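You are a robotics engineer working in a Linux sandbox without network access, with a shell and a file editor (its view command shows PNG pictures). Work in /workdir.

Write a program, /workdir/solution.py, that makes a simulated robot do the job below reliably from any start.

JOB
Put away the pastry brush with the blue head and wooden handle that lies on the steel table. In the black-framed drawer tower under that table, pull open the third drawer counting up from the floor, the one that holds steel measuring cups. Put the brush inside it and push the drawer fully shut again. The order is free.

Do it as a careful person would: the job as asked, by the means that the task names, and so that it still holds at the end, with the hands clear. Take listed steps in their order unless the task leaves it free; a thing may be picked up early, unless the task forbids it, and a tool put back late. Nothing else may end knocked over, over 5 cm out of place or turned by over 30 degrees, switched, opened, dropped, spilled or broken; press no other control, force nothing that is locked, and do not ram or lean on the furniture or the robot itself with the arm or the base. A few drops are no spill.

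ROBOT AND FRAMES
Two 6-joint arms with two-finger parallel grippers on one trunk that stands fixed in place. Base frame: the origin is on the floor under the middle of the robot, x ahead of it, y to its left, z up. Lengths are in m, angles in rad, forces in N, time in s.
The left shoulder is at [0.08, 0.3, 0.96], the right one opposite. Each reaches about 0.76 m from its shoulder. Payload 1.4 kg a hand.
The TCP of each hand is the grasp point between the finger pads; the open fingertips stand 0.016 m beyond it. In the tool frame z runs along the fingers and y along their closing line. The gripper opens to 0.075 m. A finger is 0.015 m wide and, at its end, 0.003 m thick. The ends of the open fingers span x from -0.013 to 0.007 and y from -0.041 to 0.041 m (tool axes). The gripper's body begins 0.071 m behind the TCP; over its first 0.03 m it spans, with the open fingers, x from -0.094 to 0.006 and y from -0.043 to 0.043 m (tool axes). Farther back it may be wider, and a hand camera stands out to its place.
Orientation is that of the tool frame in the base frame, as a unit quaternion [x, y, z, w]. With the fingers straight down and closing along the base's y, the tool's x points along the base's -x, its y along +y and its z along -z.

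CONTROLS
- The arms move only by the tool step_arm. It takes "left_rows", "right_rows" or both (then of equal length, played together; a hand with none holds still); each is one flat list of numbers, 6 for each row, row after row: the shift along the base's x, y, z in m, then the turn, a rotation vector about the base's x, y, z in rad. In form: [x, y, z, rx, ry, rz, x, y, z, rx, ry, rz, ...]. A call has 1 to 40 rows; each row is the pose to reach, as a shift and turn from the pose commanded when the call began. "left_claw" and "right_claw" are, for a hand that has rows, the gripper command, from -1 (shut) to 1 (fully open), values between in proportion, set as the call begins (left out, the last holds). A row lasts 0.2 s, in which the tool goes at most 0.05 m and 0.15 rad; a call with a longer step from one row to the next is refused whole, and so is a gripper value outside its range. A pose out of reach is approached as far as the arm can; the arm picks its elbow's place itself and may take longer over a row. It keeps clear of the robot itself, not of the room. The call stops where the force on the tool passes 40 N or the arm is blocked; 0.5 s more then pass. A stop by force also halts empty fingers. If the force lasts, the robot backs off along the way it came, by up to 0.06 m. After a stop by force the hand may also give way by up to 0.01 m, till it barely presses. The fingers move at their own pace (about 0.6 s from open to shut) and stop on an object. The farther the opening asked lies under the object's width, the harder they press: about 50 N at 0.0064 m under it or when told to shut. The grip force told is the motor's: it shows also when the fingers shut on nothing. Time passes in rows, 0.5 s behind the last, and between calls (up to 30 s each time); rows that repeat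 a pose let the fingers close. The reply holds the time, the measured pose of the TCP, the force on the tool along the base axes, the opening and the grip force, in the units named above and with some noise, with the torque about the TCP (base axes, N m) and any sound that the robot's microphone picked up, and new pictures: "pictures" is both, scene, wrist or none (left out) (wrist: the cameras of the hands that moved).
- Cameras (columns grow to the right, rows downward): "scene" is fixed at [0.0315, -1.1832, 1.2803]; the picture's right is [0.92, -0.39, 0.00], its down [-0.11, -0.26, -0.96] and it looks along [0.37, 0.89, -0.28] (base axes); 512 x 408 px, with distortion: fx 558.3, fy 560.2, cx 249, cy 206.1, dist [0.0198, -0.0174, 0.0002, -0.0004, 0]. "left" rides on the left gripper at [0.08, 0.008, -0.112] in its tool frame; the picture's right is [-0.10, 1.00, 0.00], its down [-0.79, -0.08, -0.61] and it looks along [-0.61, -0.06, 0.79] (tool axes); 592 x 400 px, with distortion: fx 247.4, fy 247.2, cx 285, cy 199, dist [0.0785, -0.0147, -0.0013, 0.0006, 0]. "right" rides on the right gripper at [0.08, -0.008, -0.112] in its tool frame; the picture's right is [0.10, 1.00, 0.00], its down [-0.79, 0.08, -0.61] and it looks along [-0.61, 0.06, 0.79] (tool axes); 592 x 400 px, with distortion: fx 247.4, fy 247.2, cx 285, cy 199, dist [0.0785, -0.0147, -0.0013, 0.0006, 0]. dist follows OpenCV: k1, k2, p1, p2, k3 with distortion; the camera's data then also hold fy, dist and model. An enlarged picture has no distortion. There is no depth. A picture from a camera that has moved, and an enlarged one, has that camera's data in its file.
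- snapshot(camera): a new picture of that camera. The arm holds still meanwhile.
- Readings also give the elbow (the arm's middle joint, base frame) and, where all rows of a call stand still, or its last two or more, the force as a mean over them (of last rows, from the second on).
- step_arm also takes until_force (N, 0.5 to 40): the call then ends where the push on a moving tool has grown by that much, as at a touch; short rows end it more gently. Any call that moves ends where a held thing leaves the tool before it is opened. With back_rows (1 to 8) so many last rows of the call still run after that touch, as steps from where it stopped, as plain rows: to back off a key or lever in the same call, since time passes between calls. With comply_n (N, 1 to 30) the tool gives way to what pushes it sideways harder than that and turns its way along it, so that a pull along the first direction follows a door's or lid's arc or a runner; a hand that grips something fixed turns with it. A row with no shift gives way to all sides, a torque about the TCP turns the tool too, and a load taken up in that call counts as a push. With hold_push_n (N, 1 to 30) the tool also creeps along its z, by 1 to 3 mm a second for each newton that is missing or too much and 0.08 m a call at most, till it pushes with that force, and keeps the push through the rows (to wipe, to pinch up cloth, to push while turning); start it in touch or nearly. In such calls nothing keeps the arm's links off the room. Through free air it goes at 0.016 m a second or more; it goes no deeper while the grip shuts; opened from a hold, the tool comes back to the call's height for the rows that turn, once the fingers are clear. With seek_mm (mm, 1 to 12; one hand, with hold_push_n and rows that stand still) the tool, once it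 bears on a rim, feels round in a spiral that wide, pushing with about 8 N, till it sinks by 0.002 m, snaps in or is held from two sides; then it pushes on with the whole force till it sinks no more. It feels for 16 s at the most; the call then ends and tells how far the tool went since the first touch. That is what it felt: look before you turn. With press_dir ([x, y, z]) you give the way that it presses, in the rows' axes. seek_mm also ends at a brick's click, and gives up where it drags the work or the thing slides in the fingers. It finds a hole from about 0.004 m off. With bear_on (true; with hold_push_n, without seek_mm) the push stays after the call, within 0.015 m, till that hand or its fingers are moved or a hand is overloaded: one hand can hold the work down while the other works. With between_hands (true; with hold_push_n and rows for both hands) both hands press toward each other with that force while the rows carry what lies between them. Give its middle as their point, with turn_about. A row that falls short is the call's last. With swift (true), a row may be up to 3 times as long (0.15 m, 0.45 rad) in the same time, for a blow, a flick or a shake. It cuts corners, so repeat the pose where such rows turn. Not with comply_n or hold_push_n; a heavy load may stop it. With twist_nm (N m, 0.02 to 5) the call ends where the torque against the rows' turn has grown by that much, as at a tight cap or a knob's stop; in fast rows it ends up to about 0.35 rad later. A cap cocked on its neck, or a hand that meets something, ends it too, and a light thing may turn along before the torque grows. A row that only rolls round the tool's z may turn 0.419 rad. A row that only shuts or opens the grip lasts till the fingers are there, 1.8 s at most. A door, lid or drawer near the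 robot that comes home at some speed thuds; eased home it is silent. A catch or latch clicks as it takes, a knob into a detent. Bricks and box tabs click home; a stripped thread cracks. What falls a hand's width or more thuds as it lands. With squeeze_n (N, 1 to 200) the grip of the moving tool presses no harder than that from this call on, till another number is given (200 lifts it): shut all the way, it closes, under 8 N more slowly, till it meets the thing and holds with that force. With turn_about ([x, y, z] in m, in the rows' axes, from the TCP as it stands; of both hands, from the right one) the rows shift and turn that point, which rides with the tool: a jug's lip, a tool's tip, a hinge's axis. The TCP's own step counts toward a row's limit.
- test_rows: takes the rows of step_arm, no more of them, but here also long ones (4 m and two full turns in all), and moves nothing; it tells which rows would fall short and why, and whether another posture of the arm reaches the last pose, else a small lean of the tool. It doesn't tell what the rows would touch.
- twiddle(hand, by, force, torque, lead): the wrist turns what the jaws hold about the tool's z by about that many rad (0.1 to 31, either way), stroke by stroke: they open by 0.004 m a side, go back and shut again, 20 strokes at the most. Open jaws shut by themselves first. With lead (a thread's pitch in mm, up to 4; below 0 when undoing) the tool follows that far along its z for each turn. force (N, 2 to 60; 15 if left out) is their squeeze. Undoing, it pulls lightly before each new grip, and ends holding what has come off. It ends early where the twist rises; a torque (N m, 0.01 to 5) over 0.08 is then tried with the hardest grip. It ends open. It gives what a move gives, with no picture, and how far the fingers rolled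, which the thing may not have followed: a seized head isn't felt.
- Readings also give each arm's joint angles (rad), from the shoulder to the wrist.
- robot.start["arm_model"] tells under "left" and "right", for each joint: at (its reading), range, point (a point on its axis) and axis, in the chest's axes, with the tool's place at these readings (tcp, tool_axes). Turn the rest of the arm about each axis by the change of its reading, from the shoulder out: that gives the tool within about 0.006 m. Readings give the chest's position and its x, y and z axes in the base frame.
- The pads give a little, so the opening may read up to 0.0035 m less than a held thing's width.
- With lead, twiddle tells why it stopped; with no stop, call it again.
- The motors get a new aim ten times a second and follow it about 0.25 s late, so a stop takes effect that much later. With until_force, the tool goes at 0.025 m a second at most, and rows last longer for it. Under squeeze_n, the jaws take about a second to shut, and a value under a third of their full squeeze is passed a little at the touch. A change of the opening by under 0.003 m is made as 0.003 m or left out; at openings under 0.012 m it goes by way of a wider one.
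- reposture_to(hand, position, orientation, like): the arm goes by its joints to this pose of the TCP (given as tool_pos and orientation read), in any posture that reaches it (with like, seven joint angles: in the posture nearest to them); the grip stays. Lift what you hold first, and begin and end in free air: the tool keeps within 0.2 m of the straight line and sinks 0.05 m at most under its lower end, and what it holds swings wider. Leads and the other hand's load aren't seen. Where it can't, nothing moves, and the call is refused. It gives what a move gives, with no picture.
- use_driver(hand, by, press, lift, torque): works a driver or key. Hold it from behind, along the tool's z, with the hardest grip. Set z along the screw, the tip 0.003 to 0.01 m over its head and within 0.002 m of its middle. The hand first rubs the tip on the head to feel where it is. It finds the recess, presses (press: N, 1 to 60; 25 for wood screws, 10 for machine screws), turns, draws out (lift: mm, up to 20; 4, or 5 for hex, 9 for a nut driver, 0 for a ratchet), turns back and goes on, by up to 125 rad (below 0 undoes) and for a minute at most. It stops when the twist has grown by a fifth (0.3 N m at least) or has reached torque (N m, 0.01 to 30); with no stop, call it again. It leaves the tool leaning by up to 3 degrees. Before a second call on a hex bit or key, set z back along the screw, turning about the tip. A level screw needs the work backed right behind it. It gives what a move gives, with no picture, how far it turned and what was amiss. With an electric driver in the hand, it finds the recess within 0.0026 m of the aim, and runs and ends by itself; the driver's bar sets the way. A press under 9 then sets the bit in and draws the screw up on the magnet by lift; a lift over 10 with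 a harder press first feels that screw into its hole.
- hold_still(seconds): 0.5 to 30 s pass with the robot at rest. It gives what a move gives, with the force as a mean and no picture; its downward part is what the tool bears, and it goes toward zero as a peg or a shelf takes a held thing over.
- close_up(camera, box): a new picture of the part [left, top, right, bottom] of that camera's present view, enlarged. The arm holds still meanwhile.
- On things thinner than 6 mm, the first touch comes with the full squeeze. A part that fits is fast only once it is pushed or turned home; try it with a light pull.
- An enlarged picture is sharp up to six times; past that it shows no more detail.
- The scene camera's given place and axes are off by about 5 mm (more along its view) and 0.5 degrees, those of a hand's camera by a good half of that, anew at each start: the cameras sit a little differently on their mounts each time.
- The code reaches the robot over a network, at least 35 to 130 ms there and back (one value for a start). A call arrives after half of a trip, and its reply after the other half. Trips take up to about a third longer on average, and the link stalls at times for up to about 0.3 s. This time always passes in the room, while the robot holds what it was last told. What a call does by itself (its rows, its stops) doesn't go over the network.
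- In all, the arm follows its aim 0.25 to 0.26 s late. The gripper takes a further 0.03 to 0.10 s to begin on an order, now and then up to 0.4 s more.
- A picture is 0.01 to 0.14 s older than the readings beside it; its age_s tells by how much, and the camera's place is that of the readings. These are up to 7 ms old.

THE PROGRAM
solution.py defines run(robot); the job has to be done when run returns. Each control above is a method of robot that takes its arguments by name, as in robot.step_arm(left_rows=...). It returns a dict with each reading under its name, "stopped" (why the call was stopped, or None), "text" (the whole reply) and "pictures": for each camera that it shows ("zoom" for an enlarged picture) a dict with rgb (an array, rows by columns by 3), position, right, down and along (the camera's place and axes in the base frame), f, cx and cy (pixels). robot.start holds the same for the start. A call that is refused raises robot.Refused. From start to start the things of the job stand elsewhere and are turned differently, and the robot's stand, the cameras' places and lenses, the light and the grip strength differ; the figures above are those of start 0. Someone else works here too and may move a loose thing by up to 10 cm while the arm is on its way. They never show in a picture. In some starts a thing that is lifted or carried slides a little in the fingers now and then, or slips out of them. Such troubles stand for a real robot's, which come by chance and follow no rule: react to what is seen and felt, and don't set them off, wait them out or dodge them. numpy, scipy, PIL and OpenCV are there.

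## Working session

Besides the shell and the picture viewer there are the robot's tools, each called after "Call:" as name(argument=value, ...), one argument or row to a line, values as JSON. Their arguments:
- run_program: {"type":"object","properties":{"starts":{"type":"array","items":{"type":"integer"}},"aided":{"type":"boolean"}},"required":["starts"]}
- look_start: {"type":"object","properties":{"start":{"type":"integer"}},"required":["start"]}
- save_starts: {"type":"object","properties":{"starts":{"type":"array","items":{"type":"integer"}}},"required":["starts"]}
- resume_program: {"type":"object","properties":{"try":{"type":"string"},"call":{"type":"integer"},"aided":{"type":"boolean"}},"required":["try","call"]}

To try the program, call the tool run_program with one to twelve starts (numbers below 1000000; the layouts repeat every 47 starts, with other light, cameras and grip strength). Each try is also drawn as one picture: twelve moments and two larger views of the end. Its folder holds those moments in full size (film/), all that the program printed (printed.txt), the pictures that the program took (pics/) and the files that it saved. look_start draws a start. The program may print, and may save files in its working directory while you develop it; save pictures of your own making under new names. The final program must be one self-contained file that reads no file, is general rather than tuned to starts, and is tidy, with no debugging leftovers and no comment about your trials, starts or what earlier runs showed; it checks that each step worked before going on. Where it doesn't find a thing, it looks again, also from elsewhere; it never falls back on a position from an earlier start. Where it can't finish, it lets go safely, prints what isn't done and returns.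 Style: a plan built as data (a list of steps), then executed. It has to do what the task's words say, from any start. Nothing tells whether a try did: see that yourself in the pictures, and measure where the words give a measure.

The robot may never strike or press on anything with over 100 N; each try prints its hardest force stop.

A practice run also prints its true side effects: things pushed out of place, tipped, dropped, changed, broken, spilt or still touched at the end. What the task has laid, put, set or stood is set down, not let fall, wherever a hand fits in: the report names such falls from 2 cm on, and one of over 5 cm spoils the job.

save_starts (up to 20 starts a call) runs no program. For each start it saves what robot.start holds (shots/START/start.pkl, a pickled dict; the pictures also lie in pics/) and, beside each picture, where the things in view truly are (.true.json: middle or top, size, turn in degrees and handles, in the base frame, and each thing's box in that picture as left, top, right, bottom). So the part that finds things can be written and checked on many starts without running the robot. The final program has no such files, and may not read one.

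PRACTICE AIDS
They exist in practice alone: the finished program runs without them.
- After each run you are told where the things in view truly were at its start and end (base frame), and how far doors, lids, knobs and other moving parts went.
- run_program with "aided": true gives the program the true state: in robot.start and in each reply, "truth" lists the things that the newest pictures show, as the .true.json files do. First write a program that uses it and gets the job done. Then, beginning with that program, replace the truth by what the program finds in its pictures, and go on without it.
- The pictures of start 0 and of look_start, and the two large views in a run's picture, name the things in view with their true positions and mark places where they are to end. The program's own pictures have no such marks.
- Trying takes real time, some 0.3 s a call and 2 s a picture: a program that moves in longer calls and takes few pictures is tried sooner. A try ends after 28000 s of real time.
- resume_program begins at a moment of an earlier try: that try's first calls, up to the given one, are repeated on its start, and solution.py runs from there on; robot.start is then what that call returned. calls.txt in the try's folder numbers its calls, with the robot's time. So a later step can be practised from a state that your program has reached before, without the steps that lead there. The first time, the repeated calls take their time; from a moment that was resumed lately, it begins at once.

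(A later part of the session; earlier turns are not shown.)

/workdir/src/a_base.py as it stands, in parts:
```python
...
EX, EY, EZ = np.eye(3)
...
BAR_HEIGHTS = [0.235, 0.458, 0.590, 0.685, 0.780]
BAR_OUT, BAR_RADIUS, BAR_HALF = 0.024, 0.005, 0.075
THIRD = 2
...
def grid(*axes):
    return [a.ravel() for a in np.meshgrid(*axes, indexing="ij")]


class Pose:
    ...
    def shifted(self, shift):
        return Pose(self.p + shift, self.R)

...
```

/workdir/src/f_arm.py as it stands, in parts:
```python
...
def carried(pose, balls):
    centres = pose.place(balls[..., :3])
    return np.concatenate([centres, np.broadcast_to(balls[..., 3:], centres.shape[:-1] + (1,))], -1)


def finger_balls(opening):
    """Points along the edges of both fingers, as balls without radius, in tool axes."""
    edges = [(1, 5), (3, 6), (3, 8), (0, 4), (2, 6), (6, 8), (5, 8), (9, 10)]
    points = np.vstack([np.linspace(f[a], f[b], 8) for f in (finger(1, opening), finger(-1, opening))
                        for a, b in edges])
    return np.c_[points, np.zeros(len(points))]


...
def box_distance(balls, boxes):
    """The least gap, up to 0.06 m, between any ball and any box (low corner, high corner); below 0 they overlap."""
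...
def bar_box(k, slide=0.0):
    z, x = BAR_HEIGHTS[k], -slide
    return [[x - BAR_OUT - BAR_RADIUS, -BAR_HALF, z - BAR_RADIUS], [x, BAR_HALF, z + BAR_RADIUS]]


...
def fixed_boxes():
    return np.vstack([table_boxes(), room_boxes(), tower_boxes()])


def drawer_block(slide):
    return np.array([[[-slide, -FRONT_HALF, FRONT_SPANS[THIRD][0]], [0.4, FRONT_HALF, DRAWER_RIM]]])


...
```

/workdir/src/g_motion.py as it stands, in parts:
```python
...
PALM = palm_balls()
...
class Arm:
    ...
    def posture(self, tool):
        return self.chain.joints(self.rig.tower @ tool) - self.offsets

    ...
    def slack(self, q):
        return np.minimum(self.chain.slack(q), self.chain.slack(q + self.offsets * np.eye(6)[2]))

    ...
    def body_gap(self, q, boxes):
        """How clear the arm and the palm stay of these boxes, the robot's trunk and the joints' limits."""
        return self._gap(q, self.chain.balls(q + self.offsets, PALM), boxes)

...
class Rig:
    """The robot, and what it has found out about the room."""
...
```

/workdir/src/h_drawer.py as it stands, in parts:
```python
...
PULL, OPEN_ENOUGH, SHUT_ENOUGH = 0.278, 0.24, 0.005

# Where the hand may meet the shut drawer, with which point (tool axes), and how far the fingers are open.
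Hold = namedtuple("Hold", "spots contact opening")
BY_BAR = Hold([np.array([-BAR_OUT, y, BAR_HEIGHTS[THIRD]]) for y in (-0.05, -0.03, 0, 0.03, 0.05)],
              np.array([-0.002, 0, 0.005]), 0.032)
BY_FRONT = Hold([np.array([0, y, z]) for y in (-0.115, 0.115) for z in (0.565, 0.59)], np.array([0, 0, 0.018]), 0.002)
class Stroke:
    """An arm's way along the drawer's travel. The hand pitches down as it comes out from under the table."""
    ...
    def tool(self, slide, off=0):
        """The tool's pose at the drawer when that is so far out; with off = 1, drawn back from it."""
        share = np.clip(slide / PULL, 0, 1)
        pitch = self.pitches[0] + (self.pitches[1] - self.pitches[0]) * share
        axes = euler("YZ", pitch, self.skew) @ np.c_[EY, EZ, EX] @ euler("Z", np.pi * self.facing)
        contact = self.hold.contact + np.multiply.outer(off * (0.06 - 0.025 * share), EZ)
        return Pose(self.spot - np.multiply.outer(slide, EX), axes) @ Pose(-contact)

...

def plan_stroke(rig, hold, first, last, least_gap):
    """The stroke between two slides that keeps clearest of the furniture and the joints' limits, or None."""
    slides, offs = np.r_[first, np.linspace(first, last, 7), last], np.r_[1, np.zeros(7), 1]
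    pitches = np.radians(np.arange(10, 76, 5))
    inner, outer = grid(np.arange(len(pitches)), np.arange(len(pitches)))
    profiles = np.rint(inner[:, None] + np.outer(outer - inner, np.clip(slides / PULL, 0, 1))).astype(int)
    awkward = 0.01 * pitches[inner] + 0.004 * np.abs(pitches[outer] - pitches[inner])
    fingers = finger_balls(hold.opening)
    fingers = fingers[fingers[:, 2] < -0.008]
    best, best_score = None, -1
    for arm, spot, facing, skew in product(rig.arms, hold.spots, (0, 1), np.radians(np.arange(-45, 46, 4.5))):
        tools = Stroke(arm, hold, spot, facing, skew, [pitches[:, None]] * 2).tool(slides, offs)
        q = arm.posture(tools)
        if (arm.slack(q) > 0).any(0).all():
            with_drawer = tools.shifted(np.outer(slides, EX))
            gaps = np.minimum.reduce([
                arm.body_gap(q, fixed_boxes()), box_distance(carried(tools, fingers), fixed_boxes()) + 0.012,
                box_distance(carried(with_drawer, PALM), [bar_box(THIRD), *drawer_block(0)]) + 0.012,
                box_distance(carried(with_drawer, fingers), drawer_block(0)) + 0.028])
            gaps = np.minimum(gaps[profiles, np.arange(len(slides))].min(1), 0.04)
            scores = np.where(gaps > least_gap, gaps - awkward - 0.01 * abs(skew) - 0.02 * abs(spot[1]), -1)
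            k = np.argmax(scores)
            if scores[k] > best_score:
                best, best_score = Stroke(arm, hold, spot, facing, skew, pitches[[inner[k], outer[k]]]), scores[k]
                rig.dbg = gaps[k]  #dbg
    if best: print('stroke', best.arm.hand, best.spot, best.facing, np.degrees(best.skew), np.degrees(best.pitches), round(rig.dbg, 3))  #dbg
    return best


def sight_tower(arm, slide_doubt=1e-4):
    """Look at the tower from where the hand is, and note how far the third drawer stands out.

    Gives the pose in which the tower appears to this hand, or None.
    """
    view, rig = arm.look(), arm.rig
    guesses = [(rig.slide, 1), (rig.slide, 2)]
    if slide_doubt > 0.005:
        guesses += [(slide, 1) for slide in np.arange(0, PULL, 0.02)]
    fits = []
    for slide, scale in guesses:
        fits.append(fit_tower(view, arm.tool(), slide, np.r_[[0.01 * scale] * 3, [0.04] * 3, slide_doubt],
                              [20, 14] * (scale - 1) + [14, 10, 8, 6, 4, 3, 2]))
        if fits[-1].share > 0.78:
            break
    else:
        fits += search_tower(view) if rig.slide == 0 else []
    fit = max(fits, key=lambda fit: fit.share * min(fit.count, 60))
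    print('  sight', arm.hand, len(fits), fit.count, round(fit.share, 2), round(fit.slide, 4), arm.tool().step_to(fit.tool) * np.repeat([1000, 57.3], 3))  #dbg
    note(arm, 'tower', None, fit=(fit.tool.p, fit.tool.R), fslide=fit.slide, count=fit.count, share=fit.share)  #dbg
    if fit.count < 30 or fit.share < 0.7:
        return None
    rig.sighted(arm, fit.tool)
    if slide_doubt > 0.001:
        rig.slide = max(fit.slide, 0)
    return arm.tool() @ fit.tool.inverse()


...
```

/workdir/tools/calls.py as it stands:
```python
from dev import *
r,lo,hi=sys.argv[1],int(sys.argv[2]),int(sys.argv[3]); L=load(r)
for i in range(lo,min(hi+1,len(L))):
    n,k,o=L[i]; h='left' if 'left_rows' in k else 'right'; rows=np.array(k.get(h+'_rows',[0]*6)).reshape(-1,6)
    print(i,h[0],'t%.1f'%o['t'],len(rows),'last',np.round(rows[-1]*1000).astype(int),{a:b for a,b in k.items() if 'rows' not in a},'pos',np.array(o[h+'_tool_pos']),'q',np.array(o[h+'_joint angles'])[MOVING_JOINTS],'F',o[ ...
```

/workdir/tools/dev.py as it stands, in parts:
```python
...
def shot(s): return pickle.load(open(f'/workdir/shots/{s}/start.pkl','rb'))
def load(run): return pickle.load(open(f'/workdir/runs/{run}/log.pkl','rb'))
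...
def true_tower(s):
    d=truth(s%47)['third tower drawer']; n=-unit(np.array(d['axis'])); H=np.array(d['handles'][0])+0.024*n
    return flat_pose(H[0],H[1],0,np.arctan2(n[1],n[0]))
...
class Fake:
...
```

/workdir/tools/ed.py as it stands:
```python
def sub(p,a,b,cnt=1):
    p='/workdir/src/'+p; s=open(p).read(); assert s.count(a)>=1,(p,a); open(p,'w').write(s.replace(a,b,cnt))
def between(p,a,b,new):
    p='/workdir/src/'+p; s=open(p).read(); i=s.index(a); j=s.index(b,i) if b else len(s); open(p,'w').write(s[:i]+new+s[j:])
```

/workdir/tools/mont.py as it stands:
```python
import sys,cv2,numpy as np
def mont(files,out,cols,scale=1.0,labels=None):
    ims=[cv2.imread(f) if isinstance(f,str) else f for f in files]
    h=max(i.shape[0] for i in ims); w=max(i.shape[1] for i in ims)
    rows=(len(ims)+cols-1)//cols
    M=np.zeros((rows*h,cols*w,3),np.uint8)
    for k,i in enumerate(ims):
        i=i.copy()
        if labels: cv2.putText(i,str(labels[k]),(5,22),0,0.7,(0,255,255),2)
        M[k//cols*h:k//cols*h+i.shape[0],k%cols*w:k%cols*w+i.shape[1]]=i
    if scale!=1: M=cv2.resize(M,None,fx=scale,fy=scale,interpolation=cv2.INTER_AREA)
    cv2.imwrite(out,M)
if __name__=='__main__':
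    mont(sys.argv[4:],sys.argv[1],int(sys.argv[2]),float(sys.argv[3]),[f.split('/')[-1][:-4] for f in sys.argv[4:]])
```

Call:
run_program(
  starts=[82,72,52,54],
  aided=true,
)

```text
start 82: the program ran to its end; ended at 254 s after 102 calls; force stops 0; side effects: none; picture: runs/014_start82/film.png
truly, at the start (base frame, m): third tower drawer middle [0.9, 0.086, 0.541], slid to 0.0 (shut 0.0, open 0.27); pastry brush middle [0.8, -0.128, 0.906], turned -131.0 degrees
truly, at the end (base frame, m): third tower drawer middle [0.9, 0.086, 0.541], slid to -0.0 (shut 0.0, open 0.27)
truly, parts that move: third tower drawer slides from 0 (shut) to 270 (open) mm: 0 at the start, 0 to 266.8 on the way, -0 at the end; top tower drawer slides from 0 (shut) to 270 (open) mm: 0 at the start, 0 to 0 on the way, 0 at the end; fourth tower drawer slides from 0 (shut) to 270 (open) mm: 0 at the start, 0 to 0 on the way, 0 at the end; second tower drawer slides from 0 (shut) to 270 (open) mm: 0 at the start, 0 to 0 on the way, 0 at the end
4 -1.6517  3.0382 -0.5731  0.3939 -1.4709]
  touch [-1.4729 -0.5852 -5.4974 -0.0398  0.6268  0.2667] [ 3.6043 -1.288   1.4   ] elbow 0.7916189277171009
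  raked [-5.3161  1.0094 -5.6886 -6.6723 27.9814  4.0412] [6.3996 0.1212 0.1   ]
brush [ 0.0416 -0.2772  0.8966] 178.4771160310975 ('true', array([ 0.0371, -0.2728,  0.906 ]), 179, 0)
 rake? left merit -inf top 0 station -0.078 pull 0.090 gap -0.001 across 0.87 swerve/pitch/roll [-30.  20. -90.]
 rake? right merit 0.29 top 1 station 0.078 pull 0.087 gap 0.021 across 0.31 swerve/pitch/roll [-30.  20. -30.]
 shift merit 1.2
 pinch right station 0.07 pitch/skew/tilt [34.  0.  0.]
  close 59 0.89 0.249213718982201 [ 1.1709 -0.3044  1.3785 -0.0475  0.1226 -0.1333]
  touch [-1.0633  0.6407  0.8643  0.0344  0.4807  0.138 ] [2.096 1.207 2.8  ] elbow 1.1518162708282247
  closed 0.0349 0.036
  shift to [-0.0664  0.0256  0.898 ] -170.0 0.033045473226523785
brush [-0.0641  0.025   0.8991] -170.41130500956916 ('true', array([-0.0689,  0.0298,  0.906 ]), -170, 0)
 pinch left station 0.078 pitch/skew/tilt [55.  0.  0.]
  close 61 0.92 0.3895740834460473 [3.1909 2.5455 1.7463 0.0672 0.1493 0.2499]
  touch [ 0.9909 -0.5317  3.6042 -0.2406 -0.0496  0.0414] [ 0.501  -0.2983  1.    ] elbow 0.7647196301474747
  closed 0.0349 0.036
== lay the brush in the drawer 77
  grip 45 50 0.0 0 [ 7.589   0.0825  1.4449  0.7157 -0.325   0.744 ] 0.0349 ('true', array([-0.0949,  0.0407,  0.959 ]), -170, 1)
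place 0.0104 [ 0.147  -0.0088  0.5303] [-176.0852   -7.3907   -3.7526] [-0.1235 -0.0231  1.    ]
  sight left 1 44 1.0 0.259 [ 7.4019  5.9994 -3.6614 -1.3142  0.0293 -0.0257]
  grip 43 50 0.0 0 [ 1.5087 -0.3864  1.0681 -0.0134 -0.3089 -0.3792] 0.0349 ('true', array([-0.155 , -0.0111,  0.659 ]), -176, 8)
  down [-0.1244 -0.4213  2.4333  0.1004 -0.3117 -0.3608] [-4.0066  2.188   2.6   ] 0.0349
    ('true', array([-0.144 , -0.0111,  0.542 ]), -175, 8)
== see that the brush lies inside 91
  sight left 1 73 0.81 0.2625 [ 3.7544  1.965  -5.3641  0.0376 -0.521   0.1856]
  inside 0.518 [ 0.1297 -0.011   0.509 ] -174.83694851093577 ('true', array([-0.1433, -0.0134,  0.524 ]), -175, 0)
== push the drawer shut 94
stroke left [0.    0.115 0.59 ] 1 4.5 [30. 40.] 0.028
 home 0.00017132061743449674 [-4.3998 -0.1076  2.6   ] stopped in row 11 (left hand): the force on the tool changed by as muc
  sight left 1 78 0.9 0.0018 [-4.0672 -2.5087 -0.7635  0.4222 -0.483   1.2025]
== take the hands away 102
The brush is in the third drawer, and the drawer is shut.

start 72: the program ran to its end; ended at 269 s after 115 calls; force stops 2, the hardest at 48 N; side effects: none; picture: runs/014_start72/film.png
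truly, at the start (base frame, m): third tower drawer middle [0.91, -0.364, 0.541], slid to 0.0 (shut 0.0, open 0.27); pastry brush middle [0.711, -0.511, 0.906], turned -79.0 degrees; inside of the third tower drawer top [0.912, -0.366, 0.518], turned -135.0 degrees; glass jar middle [0.474, -0.587, 0.58], turned -135.0 degrees
truly, at the end (base frame, m): third tower drawer middle [0.909, -0.363, 0.541], slid to 0.0003 (shut 0.0, open 0.27); glass jar middle [0.474, -0.587, 0.58], turned -135.0 degrees
truly, parts that move: third tower drawer slides from 0 (shut) to 270 (open) mm: 0 at the start, 0 to 265.6 on the way, 0.3 at the end; fourth tower drawer slides from 0 (shut) to 270 (open) mm: 0 at the start, 0 to 0 on the way, 0 at the end; top tower drawer slides from 0 (shut) to 270 (open) mm: 0 at the start, 0 to 0 on the way, 0 at the end; second tower drawer slides from 0 (shut) to 270 (open) mm: 0 at the start, 0 to 0 on the way, 0 at the end
n -0.078 pull 0.090 gap 0.022 across 1.00 swerve/pitch/roll [ 20.  47. -90.]
 shift merit 0.3761452524101532
  close 21 1.0 0.19417124045664752 [-0.7475 -1.146   1.5338  0.1108  0.1244  0.2006]
  touch [-0.3537 -1.0999 -7.8746 -1.5435  1.4227 -0.2575] [-6.2703 -3.7395  2.7   ] elbow 0.954952833193266
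  raked [ -5.8007  -4.8246  -8.3674 -39.9469  45.9409 -15.2996] [3.3024 3.9184 1.2   ]
brush [ 0.1168 -0.2613  0.8983] -7.732367312886596 ('true', array([ 0.1099, -0.2658,  0.906 ]), -8, 0)
 pinch right station -0.075 pitch/skew/tilt [45.  0.  0.]
  close 59 0.89 0.2317484193778498 [ 1.4244 -3.4786  3.7629  0.1658 -0.2555 -0.5265]
  touch [-1.5297  3.7211  3.5878  1.3472  0.6629  0.5953] [1.4982 1.0418 3.9   ] elbow 0.49526195991017263
  closed 0.0156 0.017036363636363634
== lay the brush in the drawer 76
  grip 12 13 0.0 0.012 [20.5255  0.6061  1.1624  0.0427  1.7331 -0.1572] 0.0156 ('true', array([ 0.087 , -0.2825,  0.956 ]), -8, 2)
place 0.0058 [0.1203 0.007  0.5294] [15.9322  7.0838 24.4642] [-0.0181 -0.0156  1.    ]
  sight right 1 47 0.98 0.267 [-0.7887 -3.683  -6.1356 -0.1402  0.0191  0.2507]
  grip 13 13 0.0 0 [ 3.0209  0.6078 -0.7855  0.2448 -0.4777  0.0767] 0.0156 ('true', array([-0.1577, -0.0101,  0.647 ]), 15, 24)
  down [-6.1288 -3.1221 -3.8331  0.0365  1.0698  0.7163] [-2.3942 -5.2761  6.    ] 0.0156
    ('true', array([-0.1462,  0.0025,  0.543 ]), 14, 24)
== see that the brush lies inside 94
  sight right 1 71 0.81 0.2684 [ 0.8295 -6.0706 -4.7991  0.1438 -0.5918  0.2121]
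  inside 0.518 [0.1305 0.0079 0.5107] 17.557809597015208 ('true', array([ 0.1539, -0.052 ,  0.656 ]), 5, 0)
== push the drawer shut 97
stroke right [-0.024 -0.05   0.59 ] 0 22.5 [30. 10.] 0.008
  sight right 1 171 0.89 0.2708 [ 1.8939 -0.8934 -4.2803  0.1559 -0.4503  0.2715]
 at [  0.3389   1.9274   6.295   18.0258 -19.0883   3.4576] [-0.445  -2.4004  5.1   ]
 gripped 0.0099 [-1.1627  0.4513  1.2422  4.9943 -9.5084 13.0315] [-2.3535 -2.3133  3.9   ]
 home 0.00377948716054299 [-2.629  -1.4623  1.6   ] stopped in row 8 (right hand): the force on the tool changed by as muc
 home 0.003574795916952842 [ 4.1547  6.187  -6.1   ] stopped in row 3 (right hand): the force on the tool changed by as muc
 home 0.0038616629542615466 [-2.7052 -2.0981  1.7   ] stopped in row 5 (right hand): the force on the tool changed by as muc
  sight right 1 129 0.92 0.0019 [-0.7211  1.2191 -0.902  -0.3016 -0.1609 -0.2497]
== take the hands away 115
The brush is in the third drawer, and the drawer is shut.

start 52: the program ran to its end; ended at 235 s after 94 calls; force stops 0; side effects: none; picture: runs/014_start52/film.png
truly, at the start (base frame, m): third tower drawer middle [0.8, 0.036, 0.541], slid to 0.0 (shut 0.0, open 0.27); pastry brush middle [0.693, -0.152, 0.906], turned -180.0 degrees; small tray middle [0.72, 0.385, 0.912], turned -93.0 degrees; mug middle [0.78, 0.326, 0.948], turned -90.0 degrees; glass jar middle [0.65, -0.43, 0.58], turned -90.0 degrees
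truly, at the end (base frame, m): third tower drawer middle [0.8, 0.036, 0.541], slid to -0.0 (shut 0.0, open 0.27); pastry brush middle [0.731, 0.021, 0.524], turned -178.0 degrees; small tray middle [0.72, 0.385, 0.912], turned -93.0 degrees; mug middle [0.78, 0.326, 0.948], turned -90.0 degrees; glass jar middle [0.65, -0.43, 0.58], turned -90.0 degrees
truly, parts that move: third tower drawer slides from 0 (shut) to 270 (open) mm: 0 at the start, 0 to 268.7 on the way, -0 at the end; top tower drawer slides from 0 (shut) to 270 (open) mm: 0 at the start, 0 to 0 on the way, 0 at the end; fourth tower drawer slides from 0 (shut) to 270 (open) mm: 0 at the start, 0 to 0 on the way, 0 at the end; second tower drawer slides from 0 (shut) to 270 (open) mm: 0 at the start, 0 to 0 on the way, 0 at the end
 0.013 across 0.86 swerve/pitch/roll [-20.  28.  90.]
 rake? right merit 0.76 top 0 station 0.078 pull 0.090 gap 0.024 across 0.68 swerve/pitch/roll [ 30.  44. -45.]
 shift merit 1.2
 pinch right station 0.07 pitch/skew/tilt [47.  0.  0.]
  close 61 0.92 0.35320480149790895 [ 4.5596  0.3435  1.2765  0.2024  0.4144 -0.1275]
  touch [-0.2928 -1.1255 -3.9868 -0.0426  0.46    0.0233] [-5.0179 -1.3344  0.5   ] elbow 0.7755392191024539
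  closed 0.0348 0.036
  shift to [-0.038  -0.2     0.8974] 180.0 0.03960248668184829
brush [-0.0554 -0.1991  0.8951] -179.25573688672156 ('true', array([-0.0733, -0.1964,  0.906 ]), -180, 0)
 pinch right station 0.078 pitch/skew/tilt [60.  0.  0.]
  close 61 0.92 0.3990173302892938 [1.771  1.2687 1.4951 0.0895 0.6659 0.1193]
  touch [-0.3196  0.0266 -2.5165 -0.0879  0.2897  0.0064] [1.9129 0.975  5.7   ] elbow 1.4561147421748877
  closed 0.0351 0.036
== lay the brush in the drawer 66
  grip 45 50 0.0 0 [ 6.4129 -2.8365  0.9403  0.1559  0.0276 -1.0083] 0.0351 ('true', array([-0.0743, -0.1964,  0.957 ]), -179, 1)
place 0.0132 [ 0.1371 -0.0096  0.5297] [-173.4526   -7.0593   -0.1857] [-0.0352 -0.0025  1.    ]
  sight right 2 35 0.69 0.2694 [ 5.919  -5.0535 -5.2039  0.6939 -1.0357  0.173 ]
  grip 44 50 0.0 0 [ 2.4573 -0.4193  1.2957  0.1314 -0.3476 -0.3341] 0.0351 ('true', array([-0.1719, -0.0111,  0.659 ]), -174, 6)
place 0.0135 [ 0.1404 -0.0126  0.5281] [-178.1406   -6.0654   -0.517 ] [ 0.0026 -0.      1.    ]
  sight right 2 31 0.72 0.2694 [ 6.8023  1.3915 -3.5589 -1.2196 -0.7658 -0.1683]
  grip 44 50 0.0 0 [ 0.7863 -0.0561  0.7548  0.1549 -0.322   0.0289] 0.0351 ('true', array([-0.1638, -0.0145,  0.658 ]), -179, 6)
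  down [ 1.901  -0.8     2.7093 -0.0566 -0.0624 -0.2749] [-2.2224 -2.3793  2.3   ] 0.0351
    ('true', array([-0.1728, -0.0144,  0.54  ]), -179, 6)
== see that the brush lies inside 80
  sight left 16 58 0.77 0.2697 [ 2.9345 -9.1129 -5.5762  1.0652 -1.2862  1.7901]
  sight left 16 73 0.74 0.2683 [ 1.5156  3.6631 -3.8297  0.3194 -0.5459  0.3302]
  inside 0.518 [ 0.1117 -0.0126  0.5091] -177.46044903825768 ('true', array([-0.1719, -0.013 ,  0.524 ]), -178, 0)
== push the drawer shut 86
stroke left [0.    0.115 0.59 ] 1 0.0 [20. 65.] 0.035
 home 0.002583918958217451 [ 0.1008  0.0992 -0.9   ] stopped in row 12 (left hand): the force on the tool changed by as muc
  sight left 1 74 0.92 0.0015 [-3.4588 -1.6208  1.6524  0.4642 -0.2465  0.6144]
== take the hands away 94
The brush is in the third drawer, and the drawer is shut.

start 54: the program ran to its end; ended at 257 s after 100 calls; force stops 0; side effects: none; picture: runs/014_start54/film.png
truly, at the start (base frame, m): third tower drawer middle [0.8, 0.086, 0.541], slid to 0.0 (shut 0.0, open 0.27); pastry brush middle [0.736, 0.021, 0.906], turned 111.0 degrees; glass jar middle [0.65, -0.38, 0.58], turned -90.0 degrees; small tray middle [0.811, 0.435, 0.912], turned -93.0 degrees
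truly, at the end (base frame, m): third tower drawer middle [0.8, 0.086, 0.541], slid to -0.0 (shut 0.0, open 0.27); pastry brush middle [0.763, 0.068, 0.524], turned 179.0 degrees; glass jar middle [0.65, -0.38, 0.58], turned -90.0 degrees; small tray middle [0.811, 0.435, 0.912], turned -93.0 degrees
truly, parts that move: third tower drawer slides from 0 (shut) to 270 (open) mm: 0 at the start, 0 to 264.3 on the way, -0 at the end; top tower drawer slides from 0 (shut) to 270 (open) mm: 0 at the start, 0 to 0 on the way, 0 at the end; fourth tower drawer slides from 0 (shut) to 270 (open) mm: 0 at the start, 0 to 0 on the way, 0 at the end; second tower drawer slides from 0 (shut) to 270 (open) mm: 0 at the start, 0 to 0 on the way, 0 at the end
'true', array([ 0.1146, -0.0307,  0.906 ]), -179, 0)
 rake? left merit 0.74 top 0 station 0.078 pull 0.090 gap 0.019 across 0.80 swerve/pitch/roll [-30.  44.  90.]
 rake? right merit 0.40 top 0 station 0.078 pull 0.090 gap 0.004 across 0.85 swerve/pitch/roll [ 30.  30. -90.]
 shift merit 0.9260011340822276
 pinch left station 0.093 pitch/skew/tilt [44.  0.  0.]
  close 62 0.94 0.3508159020677438 [ 0.1791  3.1042 -0.5859  0.0481  0.0913  0.4071]
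  touch [-1.0242  0.2049 -0.0977  0.2008  0.4336 -0.0973] [-5.4461  3.7789 -0.5   ] elbow 0.6156065876327085
  closed 0.0347 0.036
  shift to [-0.0501  0.025   0.8966] -150.00000000000003 0.03890465386378493
brush [-0.0509  0.0302  0.8953] -149.83002252373902 ('true', array([-0.0537,  0.0227,  0.906 ]), -151, 0)
 pinch left station 0.078 pitch/skew/tilt [55.  0.  0.]
  close 64 0.97 0.36678161752308097 [-0.8641 -0.5864  1.4688 -0.3467  0.4642  0.0139]
  touch [ 0.3005  0.3975  1.9976  0.0959  0.0156 -0.1538] [ 0.7942 -0.4115  3.    ] elbow 1.1388530389042082
  closed 0.0356 0.036
== lay the brush in the drawer 76
  grip 48 51 0.0 0 [-0.6883  4.1252  6.2023 -0.1016  4.5813  1.3762] 0.0348 ('true', array([-0.0635,  0.0299,  0.95  ]), -152, 5)
place 0.0121 [ 0.1396 -0.0133  0.5313] [179.9298  -7.9862   0.2702] [-0.0768 -0.0017  1.    ]
  sight left 1 44 0.83 0.259 [ 8.549  -2.2757  0.5456 -0.0781 -0.387   0.7155]
  grip 44 54 0.0 0 [ 3.9864  0.5181  1.2325  0.0902 -0.0692  0.0216] 0.0348 ('true', array([-0.1311, -0.0177,  0.657 ]), -181, 8)
  down [-1.4129  0.9129  1.6497  0.0739 -0.0472  0.1609] [-0.7041 -0.2902  2.7   ] 0.0348
    ('true', array([-0.1271, -0.0207,  0.538 ]), 178, 8)
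== see that the brush lies inside 87
  sight left 1 45 0.79 0.2593 [ 4.4041 -1.8328 -0.8882  0.1325 -0.5254  0.6139]
  inside 0.518 [ 0.14   -0.0176  0.5143] 179.39205314037514 ('true', array([-0.1279, -0.0212,  0.524 ]), 178, 0)
== push the drawer shut 90
stroke left [0.    0.115 0.59 ] 0 0.0 [20. 70.] 0.035
 home 0.005885218622020155 [ 0.9943 -0.4139 -1.8   ] stopped in row 10 (left hand): the force on the tool changed by as muc
 home 0.0049461705041640505 [-0.2042 -0.2972 -0.7   ] stopped in row 4 (left hand): the force on the tool changed by as much
 home 0.006319589664714673 [-1.1929  0.5167  1.5   ] stopped in row 4 (left hand): the force on the tool changed by as much
  sight left 1 148 0.82 0.0011 [-2.2843 -3.8889 -1.8011  0.3671  0.3706  0.6159]
== take the hands away 100
The brush is in the third drawer, and the drawer is shut.
```

```bash
cd /workdir; cut -c1-200 runs/014_start72/printed.txt | head -40; grep -n -i "force" runs/014_start72/calls.txt | head; head -5 runs/014_start72/calls.txt | cut -c1-200
```

```text
== find the drawer tower 1
  sight left 2 179 0.92 0.0 [ 2.2844  2.0424 -9.0545 -1.0045  2.8227  0.9731]
  sight left 1 174 0.92 0.0 [ 1.2914 -4.7706  1.3157  0.1325  1.1918  0.6883]
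  sight right 1 212 0.9 0.0 [-10.6675  -0.705   -0.2312  -0.3556  -0.692   -0.4677]
  sight right 1 147 0.85 0.0 [-4.9106  3.0917 -2.3615  0.0848 -0.106  -0.2255]
== pull the third drawer open 12
stroke right [-0.024 -0.05   0.59 ] 0 31.5 [35. 15.] 0.011
  sight right 1 138 0.83 0.0 [-7.2994  5.6539  2.3429 -0.2669 -0.3012  0.0391]
 at [ 7.9412 -0.434   0.2686  2.1721  7.0204 -5.1377] [-0.6432 -0.6296 -0.3   ]
 gripped 0.0322 [ 7.9412 -0.434   0.2686  2.1721  7.0204 -5.1377] [-0.6432 -0.6296 -0.3   ]
Could not pull the third drawer open: the fingers missed the bar.
== pull the third drawer open 19
stroke right [-0.024 -0.05   0.59 ] 0 31.5 [35. 15.] 0.012
  sight right 1 130 0.82 0.0 [-2.1567 -1.0102  0.2737 -0.1673  0.0392 -0.2438]
 at [  4.8129   2.3342   1.6367 -17.4334  30.1387   3.8328] [ 0.7139  0.557  -2.    ]
 gripped 0.0322 [  4.8129   2.3342   1.6367 -17.4334  30.1387   3.8328] [ 0.7139  0.557  -2.    ]
Could not pull the third drawer open: the fingers missed the bar.
== pull the third drawer open 26
stroke right [-0.024 -0.05   0.59 ] 0 22.5 [30. 10.] 0.008
  sight right 1 115 0.85 0.0 [-0.1821  0.5077 -0.8145 -0.2232 -0.0013 -0.0567]
 at [  3.6937   1.1356   5.7602  22.5397 -20.3759   1.4003] [-12.816  -12.3531  11.6   ]
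 gripped 0.013 [-0.8019  0.2979 -1.3973 31.9799 22.0579 10.8381] [-10.7231  -9.0562   9.7   ]
 pulled 0.2731795796030522 0.0101 [ 1.5338 -1.7168  5.1   ]
== find room beside the measuring cups 35
  sight right 16 69 0.73 0.267 [-0.8189 -4.2268 -2.202   0.2804  0.212   0.328 ]
cups [ 0.1068  0.058   0.039   0.1293 -0.0737  0.039 ]
{'left': [-3, -4, -3, -3, -3, -3, -3, -3, -3, -3, -3, -3, -3, -3, -3, -4], 'right': [5, 5, 2, 3, 5, 5, 4, 3, 2, 0, 0, -1, 1, -3, -1, 0]}
== pick up the brush 38
brush [ 0.1397 -0.2417  0.8972] -33.954641805493985 ('true', array([ 0.1349, -0.247 ,  0.906 ]), -35, 0)
 rake? left merit -inf top 0 station -0.078 pull 0.090 gap -0.001 across 0.01 swerve/pitch/roll [-30.  20. -90.]
 rake? right merit 0.87 top 0 station -0.078 pull 0.090 gap 0.022 across 1.00 swerve/pitch/roll [ 20.  47. -90.]
 shift merit 0.3761452524101532
  close 21 1.0 0.19417124045664752 [-0.7475 -1.146   1.5338  0.1108  0.1244  0.2006]
  touch [-0.3537 -1.0999 -7.8746 -1.5435  1.4227 -0.2575] [-6.2703 -3.7395  2.7   ] elbow 0.954952833193266
  raked [ -5.8007  -4.8246  -8.3674 -39.9469  45.9409 -15.2996] [3.3024 3.9184 1.2   ]
brush [ 0.1168 -0.2613  0.8983] -7.732367312886596 ('true', array([ 0.1099, -0.2658,  0.906 ]), -8, 0)
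 pinch right station -0.075 pitch/skew/tilt [45.  0.  0.]
  close 59 0.89 0.2317484193778498 [ 1.4244 -3.4786  3.7629  0.1658 -0.2555 -0.5265]
  touch [-1.5297  3.7211  3.5878  1.3472  0.6629  0.5953] [1.4982 1.0418 3.9   ] elbow 0.49526195991017263
  closed 0.0156 0.017036363636363634
1 1.6 s step_arm
2 6.2 s step_arm
3 6.9 s step_arm
4 13.2 s step_arm
5 14.0 s step_arm
```

View /workdir/runs/014_start72/film.png

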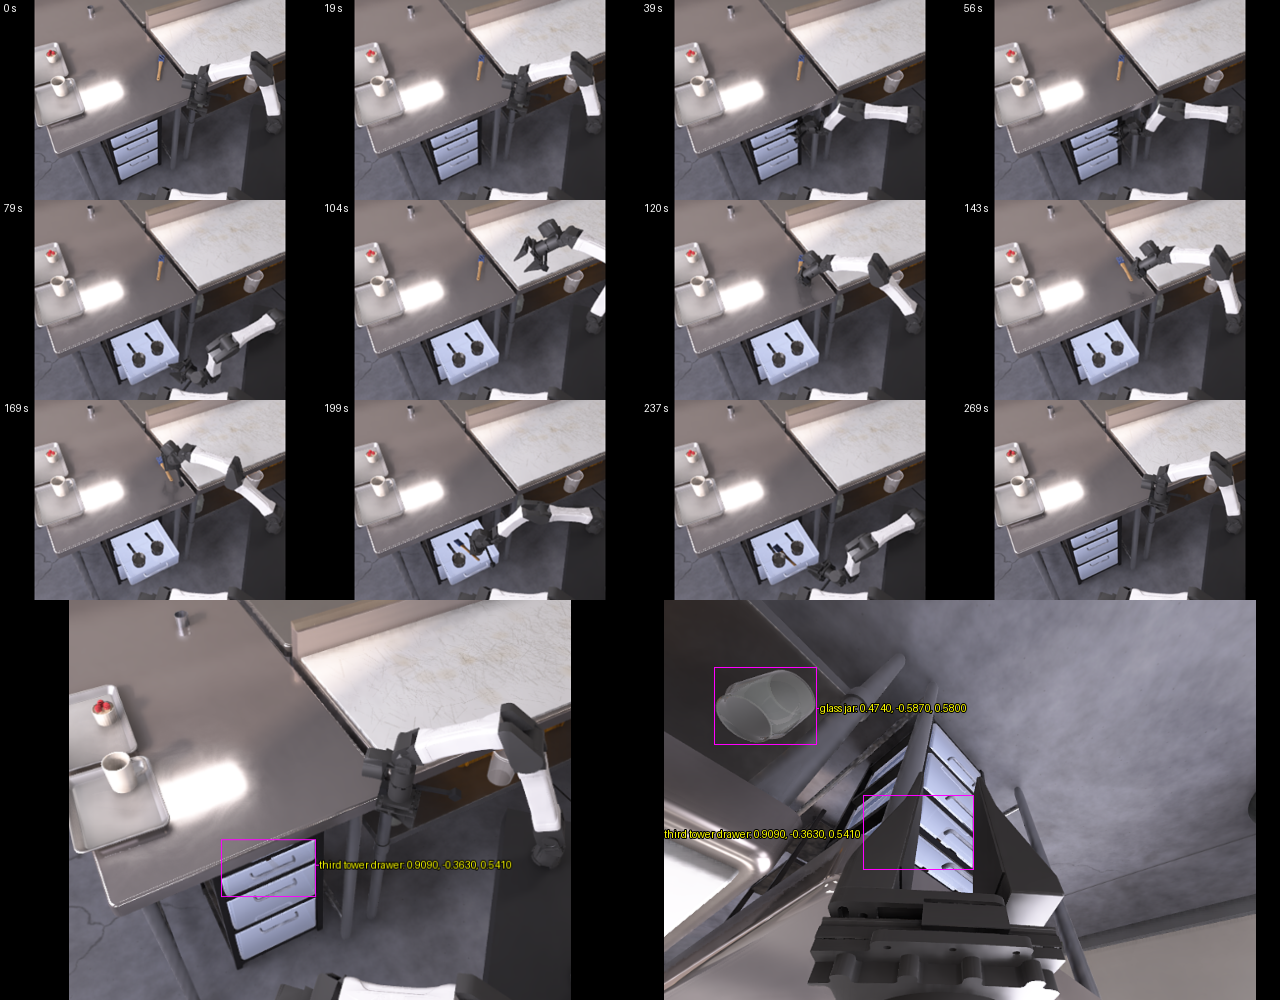

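```bash
cd /workdir/tools; python calls.py 014_start72 13 34 | cut -c1-260; python - <<'E'
from dev import *
L=load('014_start72')
for i in (17,24): print(L[i][2]['text'][:700])
E
python notes.py 3 0.9 tower 014_start72:13:30
```

```text
13 r t35.8 11 last [ 128 -110  -60  768 -134 -375] {} pos [ 0.678 -0.247  0.62 ] q [ 0.066  1.604  1.302 -0.806  1.737  2.005] F [-3.7, 0.1, 3.8] w 0.0322 0.1  
14 r t36.6 1 last [0 0 0 0 0 0] {'pictures': 'wrist'} pos [ 0.678 -0.247  0.62 ] q [ 0.066  1.604  1.302 -0.806  1.737  2.005] F [-4.2, -0.9, 3.0] w 0.0322 0.0  
15 r t38.8 7 last [ 30 -14 -20   0   0   3] {} pos [ 0.708 -0.262  0.6  ] q [ 0.031  1.761  0.986 -0.651  1.707  1.998] F [-4.9, -0.5, 5.1] w 0.0322 0.0  
16 r t40.9 9 last [ 21  -3 -12   2   0   3] {} pos [ 0.725 -0.259  0.588] q [ 0.037  1.897  0.717 -0.524  1.705  1.995] F [-0.9, 0.0, -0.3] w 0.0322 0.1 stopped in row 8 (right hand): the force on the tool passed  
17 r t42.0 3 last [0 0 0 0 0 0] {'right_claw': -0.1466666666666666} pos [ 0.725 -0.259  0.588] q [ 0.037  1.899  0.717 -0.524  1.705  1.995] F [-0.7, -0.4, 1.3] w 0.0322 0.2  
18 r t44.2 8 last [-27   6  23   2 -12  -4] {} pos [ 0.692 -0.255  0.599] q [ 0.045  1.712  1.121 -0.724  1.714  2.004] F [4.0, -0.7, -5.3] w 0.0322 0.1  
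19 r t45.7 3 last [0 0 0 0 0 0] {'right_claw': -0.1466666666666666} pos [ 0.692 -0.255  0.599] q [ 0.045  1.71   1.121 -0.724  1.714  2.004] F [3.8, -0.8, -5.1] w 0.0322 0.0  
20 r t47.1 4 last [-16   2  18   3  -7  -5] {} pos [ 0.676 -0.254  0.618] q [ 0.051  1.602  1.309 -0.805  1.719  2.005] F [2.6, -0.7, -4.0] w 0.0322 0.1  
21 r t47.9 1 last [0 0 0 0 0 0] {'pictures': 'wrist'} pos [ 0.676 -0.254  0.618] q [ 0.051  1.602  1.309 -0.805  1.719  2.005] F [3.2, 0.0, -3.4] w 0.0322 0.2  
22 r t50.7 9 last [ 25  -9 -34  -2  32  11] {} pos [ 0.71  -0.259  0.602] q [ 0.035  1.758  0.984 -0.648  1.698  1.997] F [-4.7, 0.9, 4.3] w 0.0322 0.1  
23 r t53.0 9 last [ 20  -5 -14  -6   2 -10] {} pos [ 0.725 -0.259  0.587] q [ 0.037  1.927  0.689 -0.559  1.714  1.99 ] F [0.9, -0.1, -2.0] w 0.0322 0.2 stopped in row 9 (right hand): the force on the tool passed  
24 r t54.1 3 last [0 0 0 0 0 0] {'right_claw': -0.1466666666666666} pos [ 0.725 -0.259  0.587] q [ 0.037  1.927  0.689 -0.559  1.712  1.99 ] F [-1.6, 0.8, 0.5] w 0.0322 0.1  
25 r t56.3 8 last [-28   6  22   2 -12  -4] {} pos [ 0.693 -0.256  0.596] q [ 0.047  1.733  1.093 -0.726  1.724  1.998] F [4.5, 0.5, -5.0] w 0.0322 0.1  
26 r t57.8 3 last [0 0 0 0 0 0] {'right_claw': -0.1466666666666666} pos [ 0.693 -0.256  0.596] q [ 0.047  1.733  1.093 -0.726  1.724  1.998] F [5.1, 0.5, -4.3] w 0.0322 0.0  
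27 r t59.4 5 last [ -16   13   12 -110   33 -133] {} pos [ 0.677 -0.243  0.608] q [ 0.136  1.627  1.253 -0.735  1.967  2.019] F [3.7, 0.4, -5.2] w 0.0322 0.1  
28 r t60.1 1 last [0 0 0 0 0 0] {'pictures': 'wrist'} pos [ 0.677 -0.243  0.608] q [ 0.136  1.627  1.253 -0.735  1.967  2.019] F [3.1, 1.6, -4.5] w 0.0322 0.0  
29 r t62.8 9 last [ 25 -15 -27  -2  22   7] {} pos [ 0.71  -0.254  0.601] q [ 0.106  1.749  0.974 -0.595  1.941  2.004] F [-5.3, 0.0, 6.0] w 0.0322 0.2  
30 r t65.2 9 last [ 18  -8 -16  -4   6   2] {} pos [ 0.727 -0.259  0.584] q [ 0.093  1.915  0.656 -0.443  1.93   1.991] F [-17.8, 0.1, 11.6] w 0.0322 0.2  
31 r t66.6 3 last [0 0 0 0 0 0] {'right_claw': -1.0} pos [ 0.731 -0.262  0.591] q [ 0.094  1.916  0.648 -0.468  1.957  1.96 ] F [-14.0, 1.0, 9.7] w 0.013 50.5  
32 r t72.4 26 last [-193  198    6 -249 -270   -1] {} pos [ 0.539 -0.067  0.588] q [ 0.682  1.834  1.316 -1.203  2.606  1.939] F [-0.1, -2.3, 5.1] w 0.0101 49.9  
33 r t74.6 3 last [0 0 0 0 0 0] {'right_claw': -0.1466666666666666} pos [ 0.54  -0.068  0.589] q [ 0.681  1.834  1.316 -1.203  2.606  1.936] F [1.0, -0.4, -0.5] w 0.032 0.0  
34 r t76.9 9 last [-23  14  16   4  18 -14] {} pos [ 0.506 -0.055  0.591] q [ 0.761  1.766  1.45  -1.155  2.672  2.053] F [2.5, -0.2, -4.4] w 0.032 0.1  
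t: 42.0
left_tool_pos: [0.3959, 0.302, 0.8854]
left_orientation: [0.001, 1.0, 0.003, 0.003]
left_ft_force: [-0.1, -0.9, -0.5]
left_mean force: [0.08, -0.05, 0.04]
left_moment: [0.01, -0.04, 0.0]
left_gripper_width: 0.0749
left_grip_force: 0.0
left_joint angles: [-0.003, 0.457, 0.0, 1.639, 1.04, 1.576, -0.005]
left_elbow: [0.197, 0.3, 1.1972]
right_tool_pos: [0.7248, -0.2587, 0.5877]
right_orientation: [0.735, 0.454, 0.394, 0.313]
right_ft_force: [-0.7, -0.4, 1.3]
right_mean force: [-0.69, 0.53, 0.86]
right_moment: [-0.02, -0.04, -0.03]
right_gripper_width: 0.0322
right_grip_force: 0.2
right_joint angles: [0.037, 1.899, 0.0, 0.717, -0.524, 1.705, 1.995]
right_elbow: [0.3301, -0.29, 0.875]
rig
t: 54.1
left_tool_pos: [0.396, 0.3019, 0.8854]
left_orientation: [0.001, 1.0, 0.003, 0.003]
left_ft_force: [-0.5, 0.2, 0.2]
left_mean force: [-0.42, 0.19, -0.03]
left_moment: [-0.03, 0.0, 0.0]
left_gripper_width: 0.0749
left_grip_force: 0.1
left_joint angles: [-0.002, 0.457, 0.0, 1.639, 1.04, 1.576, -0.005]
left_elbow: [0.197, 0.3, 1.1972]
right_tool_pos: [0.7252, -0.2591, 0.587]
right_orientation: [0.729, 0.448, 0.404, 0.323]
right_ft_force: [-1.6, 0.8, 0.5]
right_mean force: [-2.1, 0.11, -0.21]
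right_moment: [-0.03, -0.17, -0.05]
right_gripper_width: 0.0322
right_grip_force: 0.1
right_joint angles: [0.037, 1.927, 0.0, 0.689, -0.559, 1.712, 1.99]
right_elbow: [0.3271, -0.29, 0.8678]
right j
```

View /workdir/view/a.png

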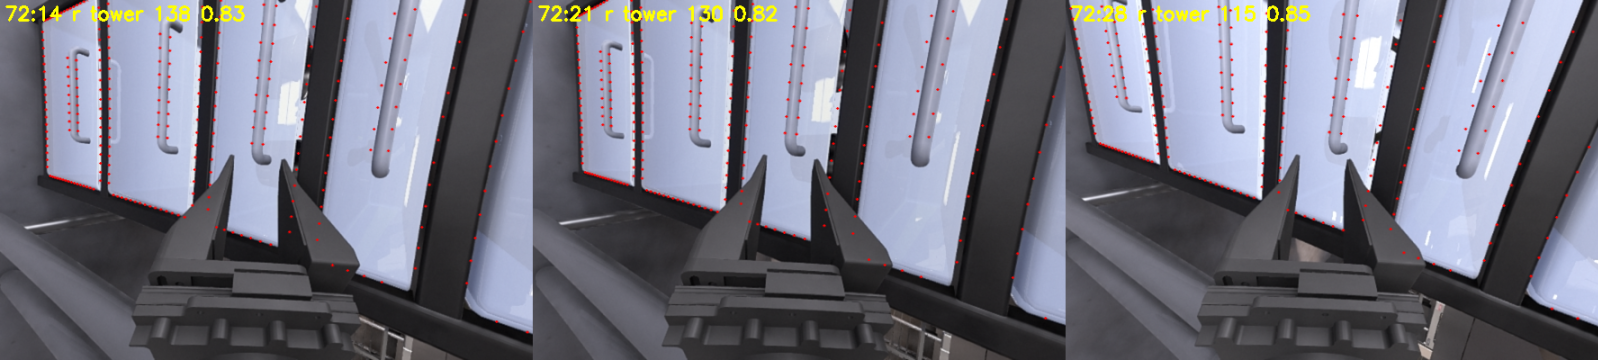

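```bash
cd /workdir/tools; cat t_stroke.py; python - <<'E'
from ed import *
between('h_drawer.py','def plan_stroke','def sight_tower','''def plan_stroke(rig, hold, first, last, least_gap):
    """The stroke between two slides that keeps clearest of the furniture and the joints' limits, or None."""
    slides, offs = np.r_[first, np.linspace(first, last, 7), last], np.r_[1, np.zeros(7), 1]
    pitches = np.radians(np.arange(10, 76, 5))
    inner, outer = grid(np.arange(len(pitches)), np.arange(len(pitches)))
    profiles = np.rint(inner[:, None] + np.outer(outer - inner, np.clip(slides / PULL, 0, 1))).astype(int)
    awkward = 0.01 * pitches[inner] + 0.004 * np.abs(pitches[outer] - pitches[inner])
    fingers, shut_fingers = finger_balls(hold.opening), finger_balls(0.01)
    fingers = fingers[fingers[:, 2] < -0.008]
    best, best_score = None, -1
    for arm, spot, facing, skew in product(rig.arms, hold.spots, (0, 1), np.radians(np.arange(-45, 46, 4.5))):
        tools = Stroke(arm, hold, spot, facing, skew, [pitches[:, None]] * 2).tool(slides, offs)
        q = arm.posture(tools)
        if (arm.slack(q) > 0).any(0).all():
            with_drawer = tools.shifted(np.outer(slides, EX))
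            gaps = np.minimum.reduce([
                arm.body_gap(q, fixed_boxes()), box_distance(carried(tools, fingers), fixed_boxes()) + 0.012,
                box_distance(carried(with_drawer, PALM), [bar_box(THIRD), *drawer_block(0)]) + 0.012,
                4 * box_distance(carried(with_drawer, fingers), drawer_block(0)) + 0.005,
                4 * box_distance(carried(with_drawer, shut_fingers), BAR_LEGS) + 0.005])
            gaps = np.minimum(gaps[profiles, np.arange(len(slides))].min(1), 0.04)
            scores = np.where(gaps > least_gap, gaps - awkward - 0.01 * abs(skew) - 0.02 * abs(spot[1]), -1)
            k = np.argmax(scores)
            if scores[k] > best_score:
                best, best_score = Stroke(arm, hold, spot, facing, skew, pitches[[inner[k], outer[k]]]), scores[k]
                rig.dbg = gaps[k]  #dbg
    if best: print('stroke', best.arm.hand, best.spot, best.facing, np.degrees(best.skew), np.degrees(best.pitches), round(rig.dbg, 3))  #dbg
    return best


''')
sub('h_drawer.py','''
# Where the hand may meet''','''BAR_LEGS = [[[-BAR_OUT, y - BAR_RADIUS, BAR_HEIGHTS[THIRD] - BAR_RADIUS],
             [0, y + BAR_RADIUS, BAR_HEIGHTS[THIRD] + BAR_RADIUS]] for y in (-0.07, 0.07)]

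# Where the hand may meet''')
sub('h_drawer.py','for y in (-0.05, -0.03, 0, 0.03, 0.05)]','for y in (-0.05, -0.04, -0.025, 0, 0.025, 0.04, 0.05)]')
E
cat > t_stroke.py <<'E'
from dev import *
rig=Rig(Fake(shot(0))); done=set()
for s in range(37):
    T=true_tower(s); key=tuple(T.p.round(2))
    if key in done: continue
    done.add(key); rig.tower=T; print(s,T.p[:2]); t0=time.time()
    st=plan_stroke(rig,BY_BAR,0,PULL,0); print('   elbow',st.arm.posture(st.tool(0.)),'%.1fs'%(time.time()-t0)); plan_stroke(rig,BY_FRONT,0.265,0,0.018) or plan_stroke(rig,BY_BAR,0.265,0,0)
E
python t_stroke.py
```

```text
from dev import *
rig=Rig(Fake(shot(0)))
for tw in sorted({tuple(np.r_[true_tower(s).p[:2],true_tower(s).yaw].round(3)) for s in range(37)})+[(0.784,0.238,np.pi/4),(0.573,0.0,0),(0.773,0.086,0)]:
    rig.tower=flat_pose(tw[0],tw[1],0,tw[2]); print(np.array(tw)); t0=time.time()
    try: plan_stroke(rig,BY_BAR,0,PULL,0); plan_stroke(rig,BY_FRONT,0.27,0,0.018)
    except Trouble as e: print(e)
print(time.time()-t0)
0 [0.623 0.086]
stroke left [-0.024  0.025  0.59 ] 0 0.0 [20. 70.] 0.025
   elbow [-0.549  1.758  1.235 -1.019 -0.512  1.365] 1.4s
stroke left [0.    0.115 0.59 ] 0 0.0 [20. 65.] 0.035
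1 [0.673 0.036]
stroke left [-0.024  0.04   0.59 ] 0 -13.5 [30. 60.] 0.033
   elbow [-0.476  1.72   1.047 -0.679 -0.179  1.336] 0.9s
stroke left [0.    0.115 0.59 ] 1 0.0 [20. 55.] 0.035
2 [ 0.623 -0.014]
stroke right [-0.024 -0.05   0.59 ] 1 0.0 [25. 70.] 0.025
   elbow [ 0.627  1.739  1.103 -0.749  0.56  -1.274] 1.1s
stroke left [0.    0.115 0.59 ] 0 0.0 [25. 65.] 0.032
3 [ 0.623 -0.114]
stroke right [-0.024  0.     0.59 ] 1 0.0 [20. 70.] 0.025
   elbow [ 0.543  1.755  1.245 -1.028  0.507 -1.367] 1.3s
stroke right [ 0.    -0.115  0.59 ] 1 0.0 [20. 65.] 0.035
5 [0.623 0.036]
stroke left [-0.024  0.025  0.59 ] 0 0.0 [25. 70.] 0.025
   elbow [-0.632  1.744  1.089 -0.738 -0.565  1.271] 1.1s
stroke left [0.    0.115 0.59 ] 0 0.0 [20. 65.] 0.035
12 [0.623 0.136]
stroke left [-0.024  0.     0.59 ] 0 0.0 [20. 70.] 0.025
   elbow [-0.499  1.741  1.31  -1.086 -0.467  1.386] 1.6s
stroke left [0.    0.115 0.59 ] 0 0.0 [25. 65.] 0.032
13 [0.673 0.086]
stroke left [-0.024  0.04   0.59 ] 0 0.0 [30. 60.] 0.035
   elbow [-0.456  1.722  1.034 -0.614 -0.391  1.33 ] 1.2s
stroke left [0.    0.115 0.59 ] 1 0.0 [20. 55.] 0.035
20 [0.723 0.086]
stroke left [-0.024  0.04   0.59 ] 1 0.0 [25. 45.] 0.022
   elbow [-0.267  1.843  0.848 -0.67  -0.241 -1.686] 0.8s
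stroke left [0.    0.115 0.59 ] 1 4.5 [25. 40.] 0.029
25 [ 0.784 -0.238]
stroke right [-0.024 -0.04   0.59 ] 0 22.5 [30. 10.] 0.004
   elbow [ 0.123  1.959  0.547 -0.409  0.406  2.014] 0.5s
stroke right [-0.024 -0.04   0.59 ] 0 22.5 [30. 10.] 0.004
26 [ 0.673 -0.064]
stroke right [-0.024 -0.04   0.59 ] 1 4.5 [30. 60.] 0.034
   elbow [ 0.473  1.724  1.028 -0.626  0.329 -1.328] 1.0s
stroke right [ 0.    -0.115  0.59 ] 0 0.0 [20. 55.] 0.035
```

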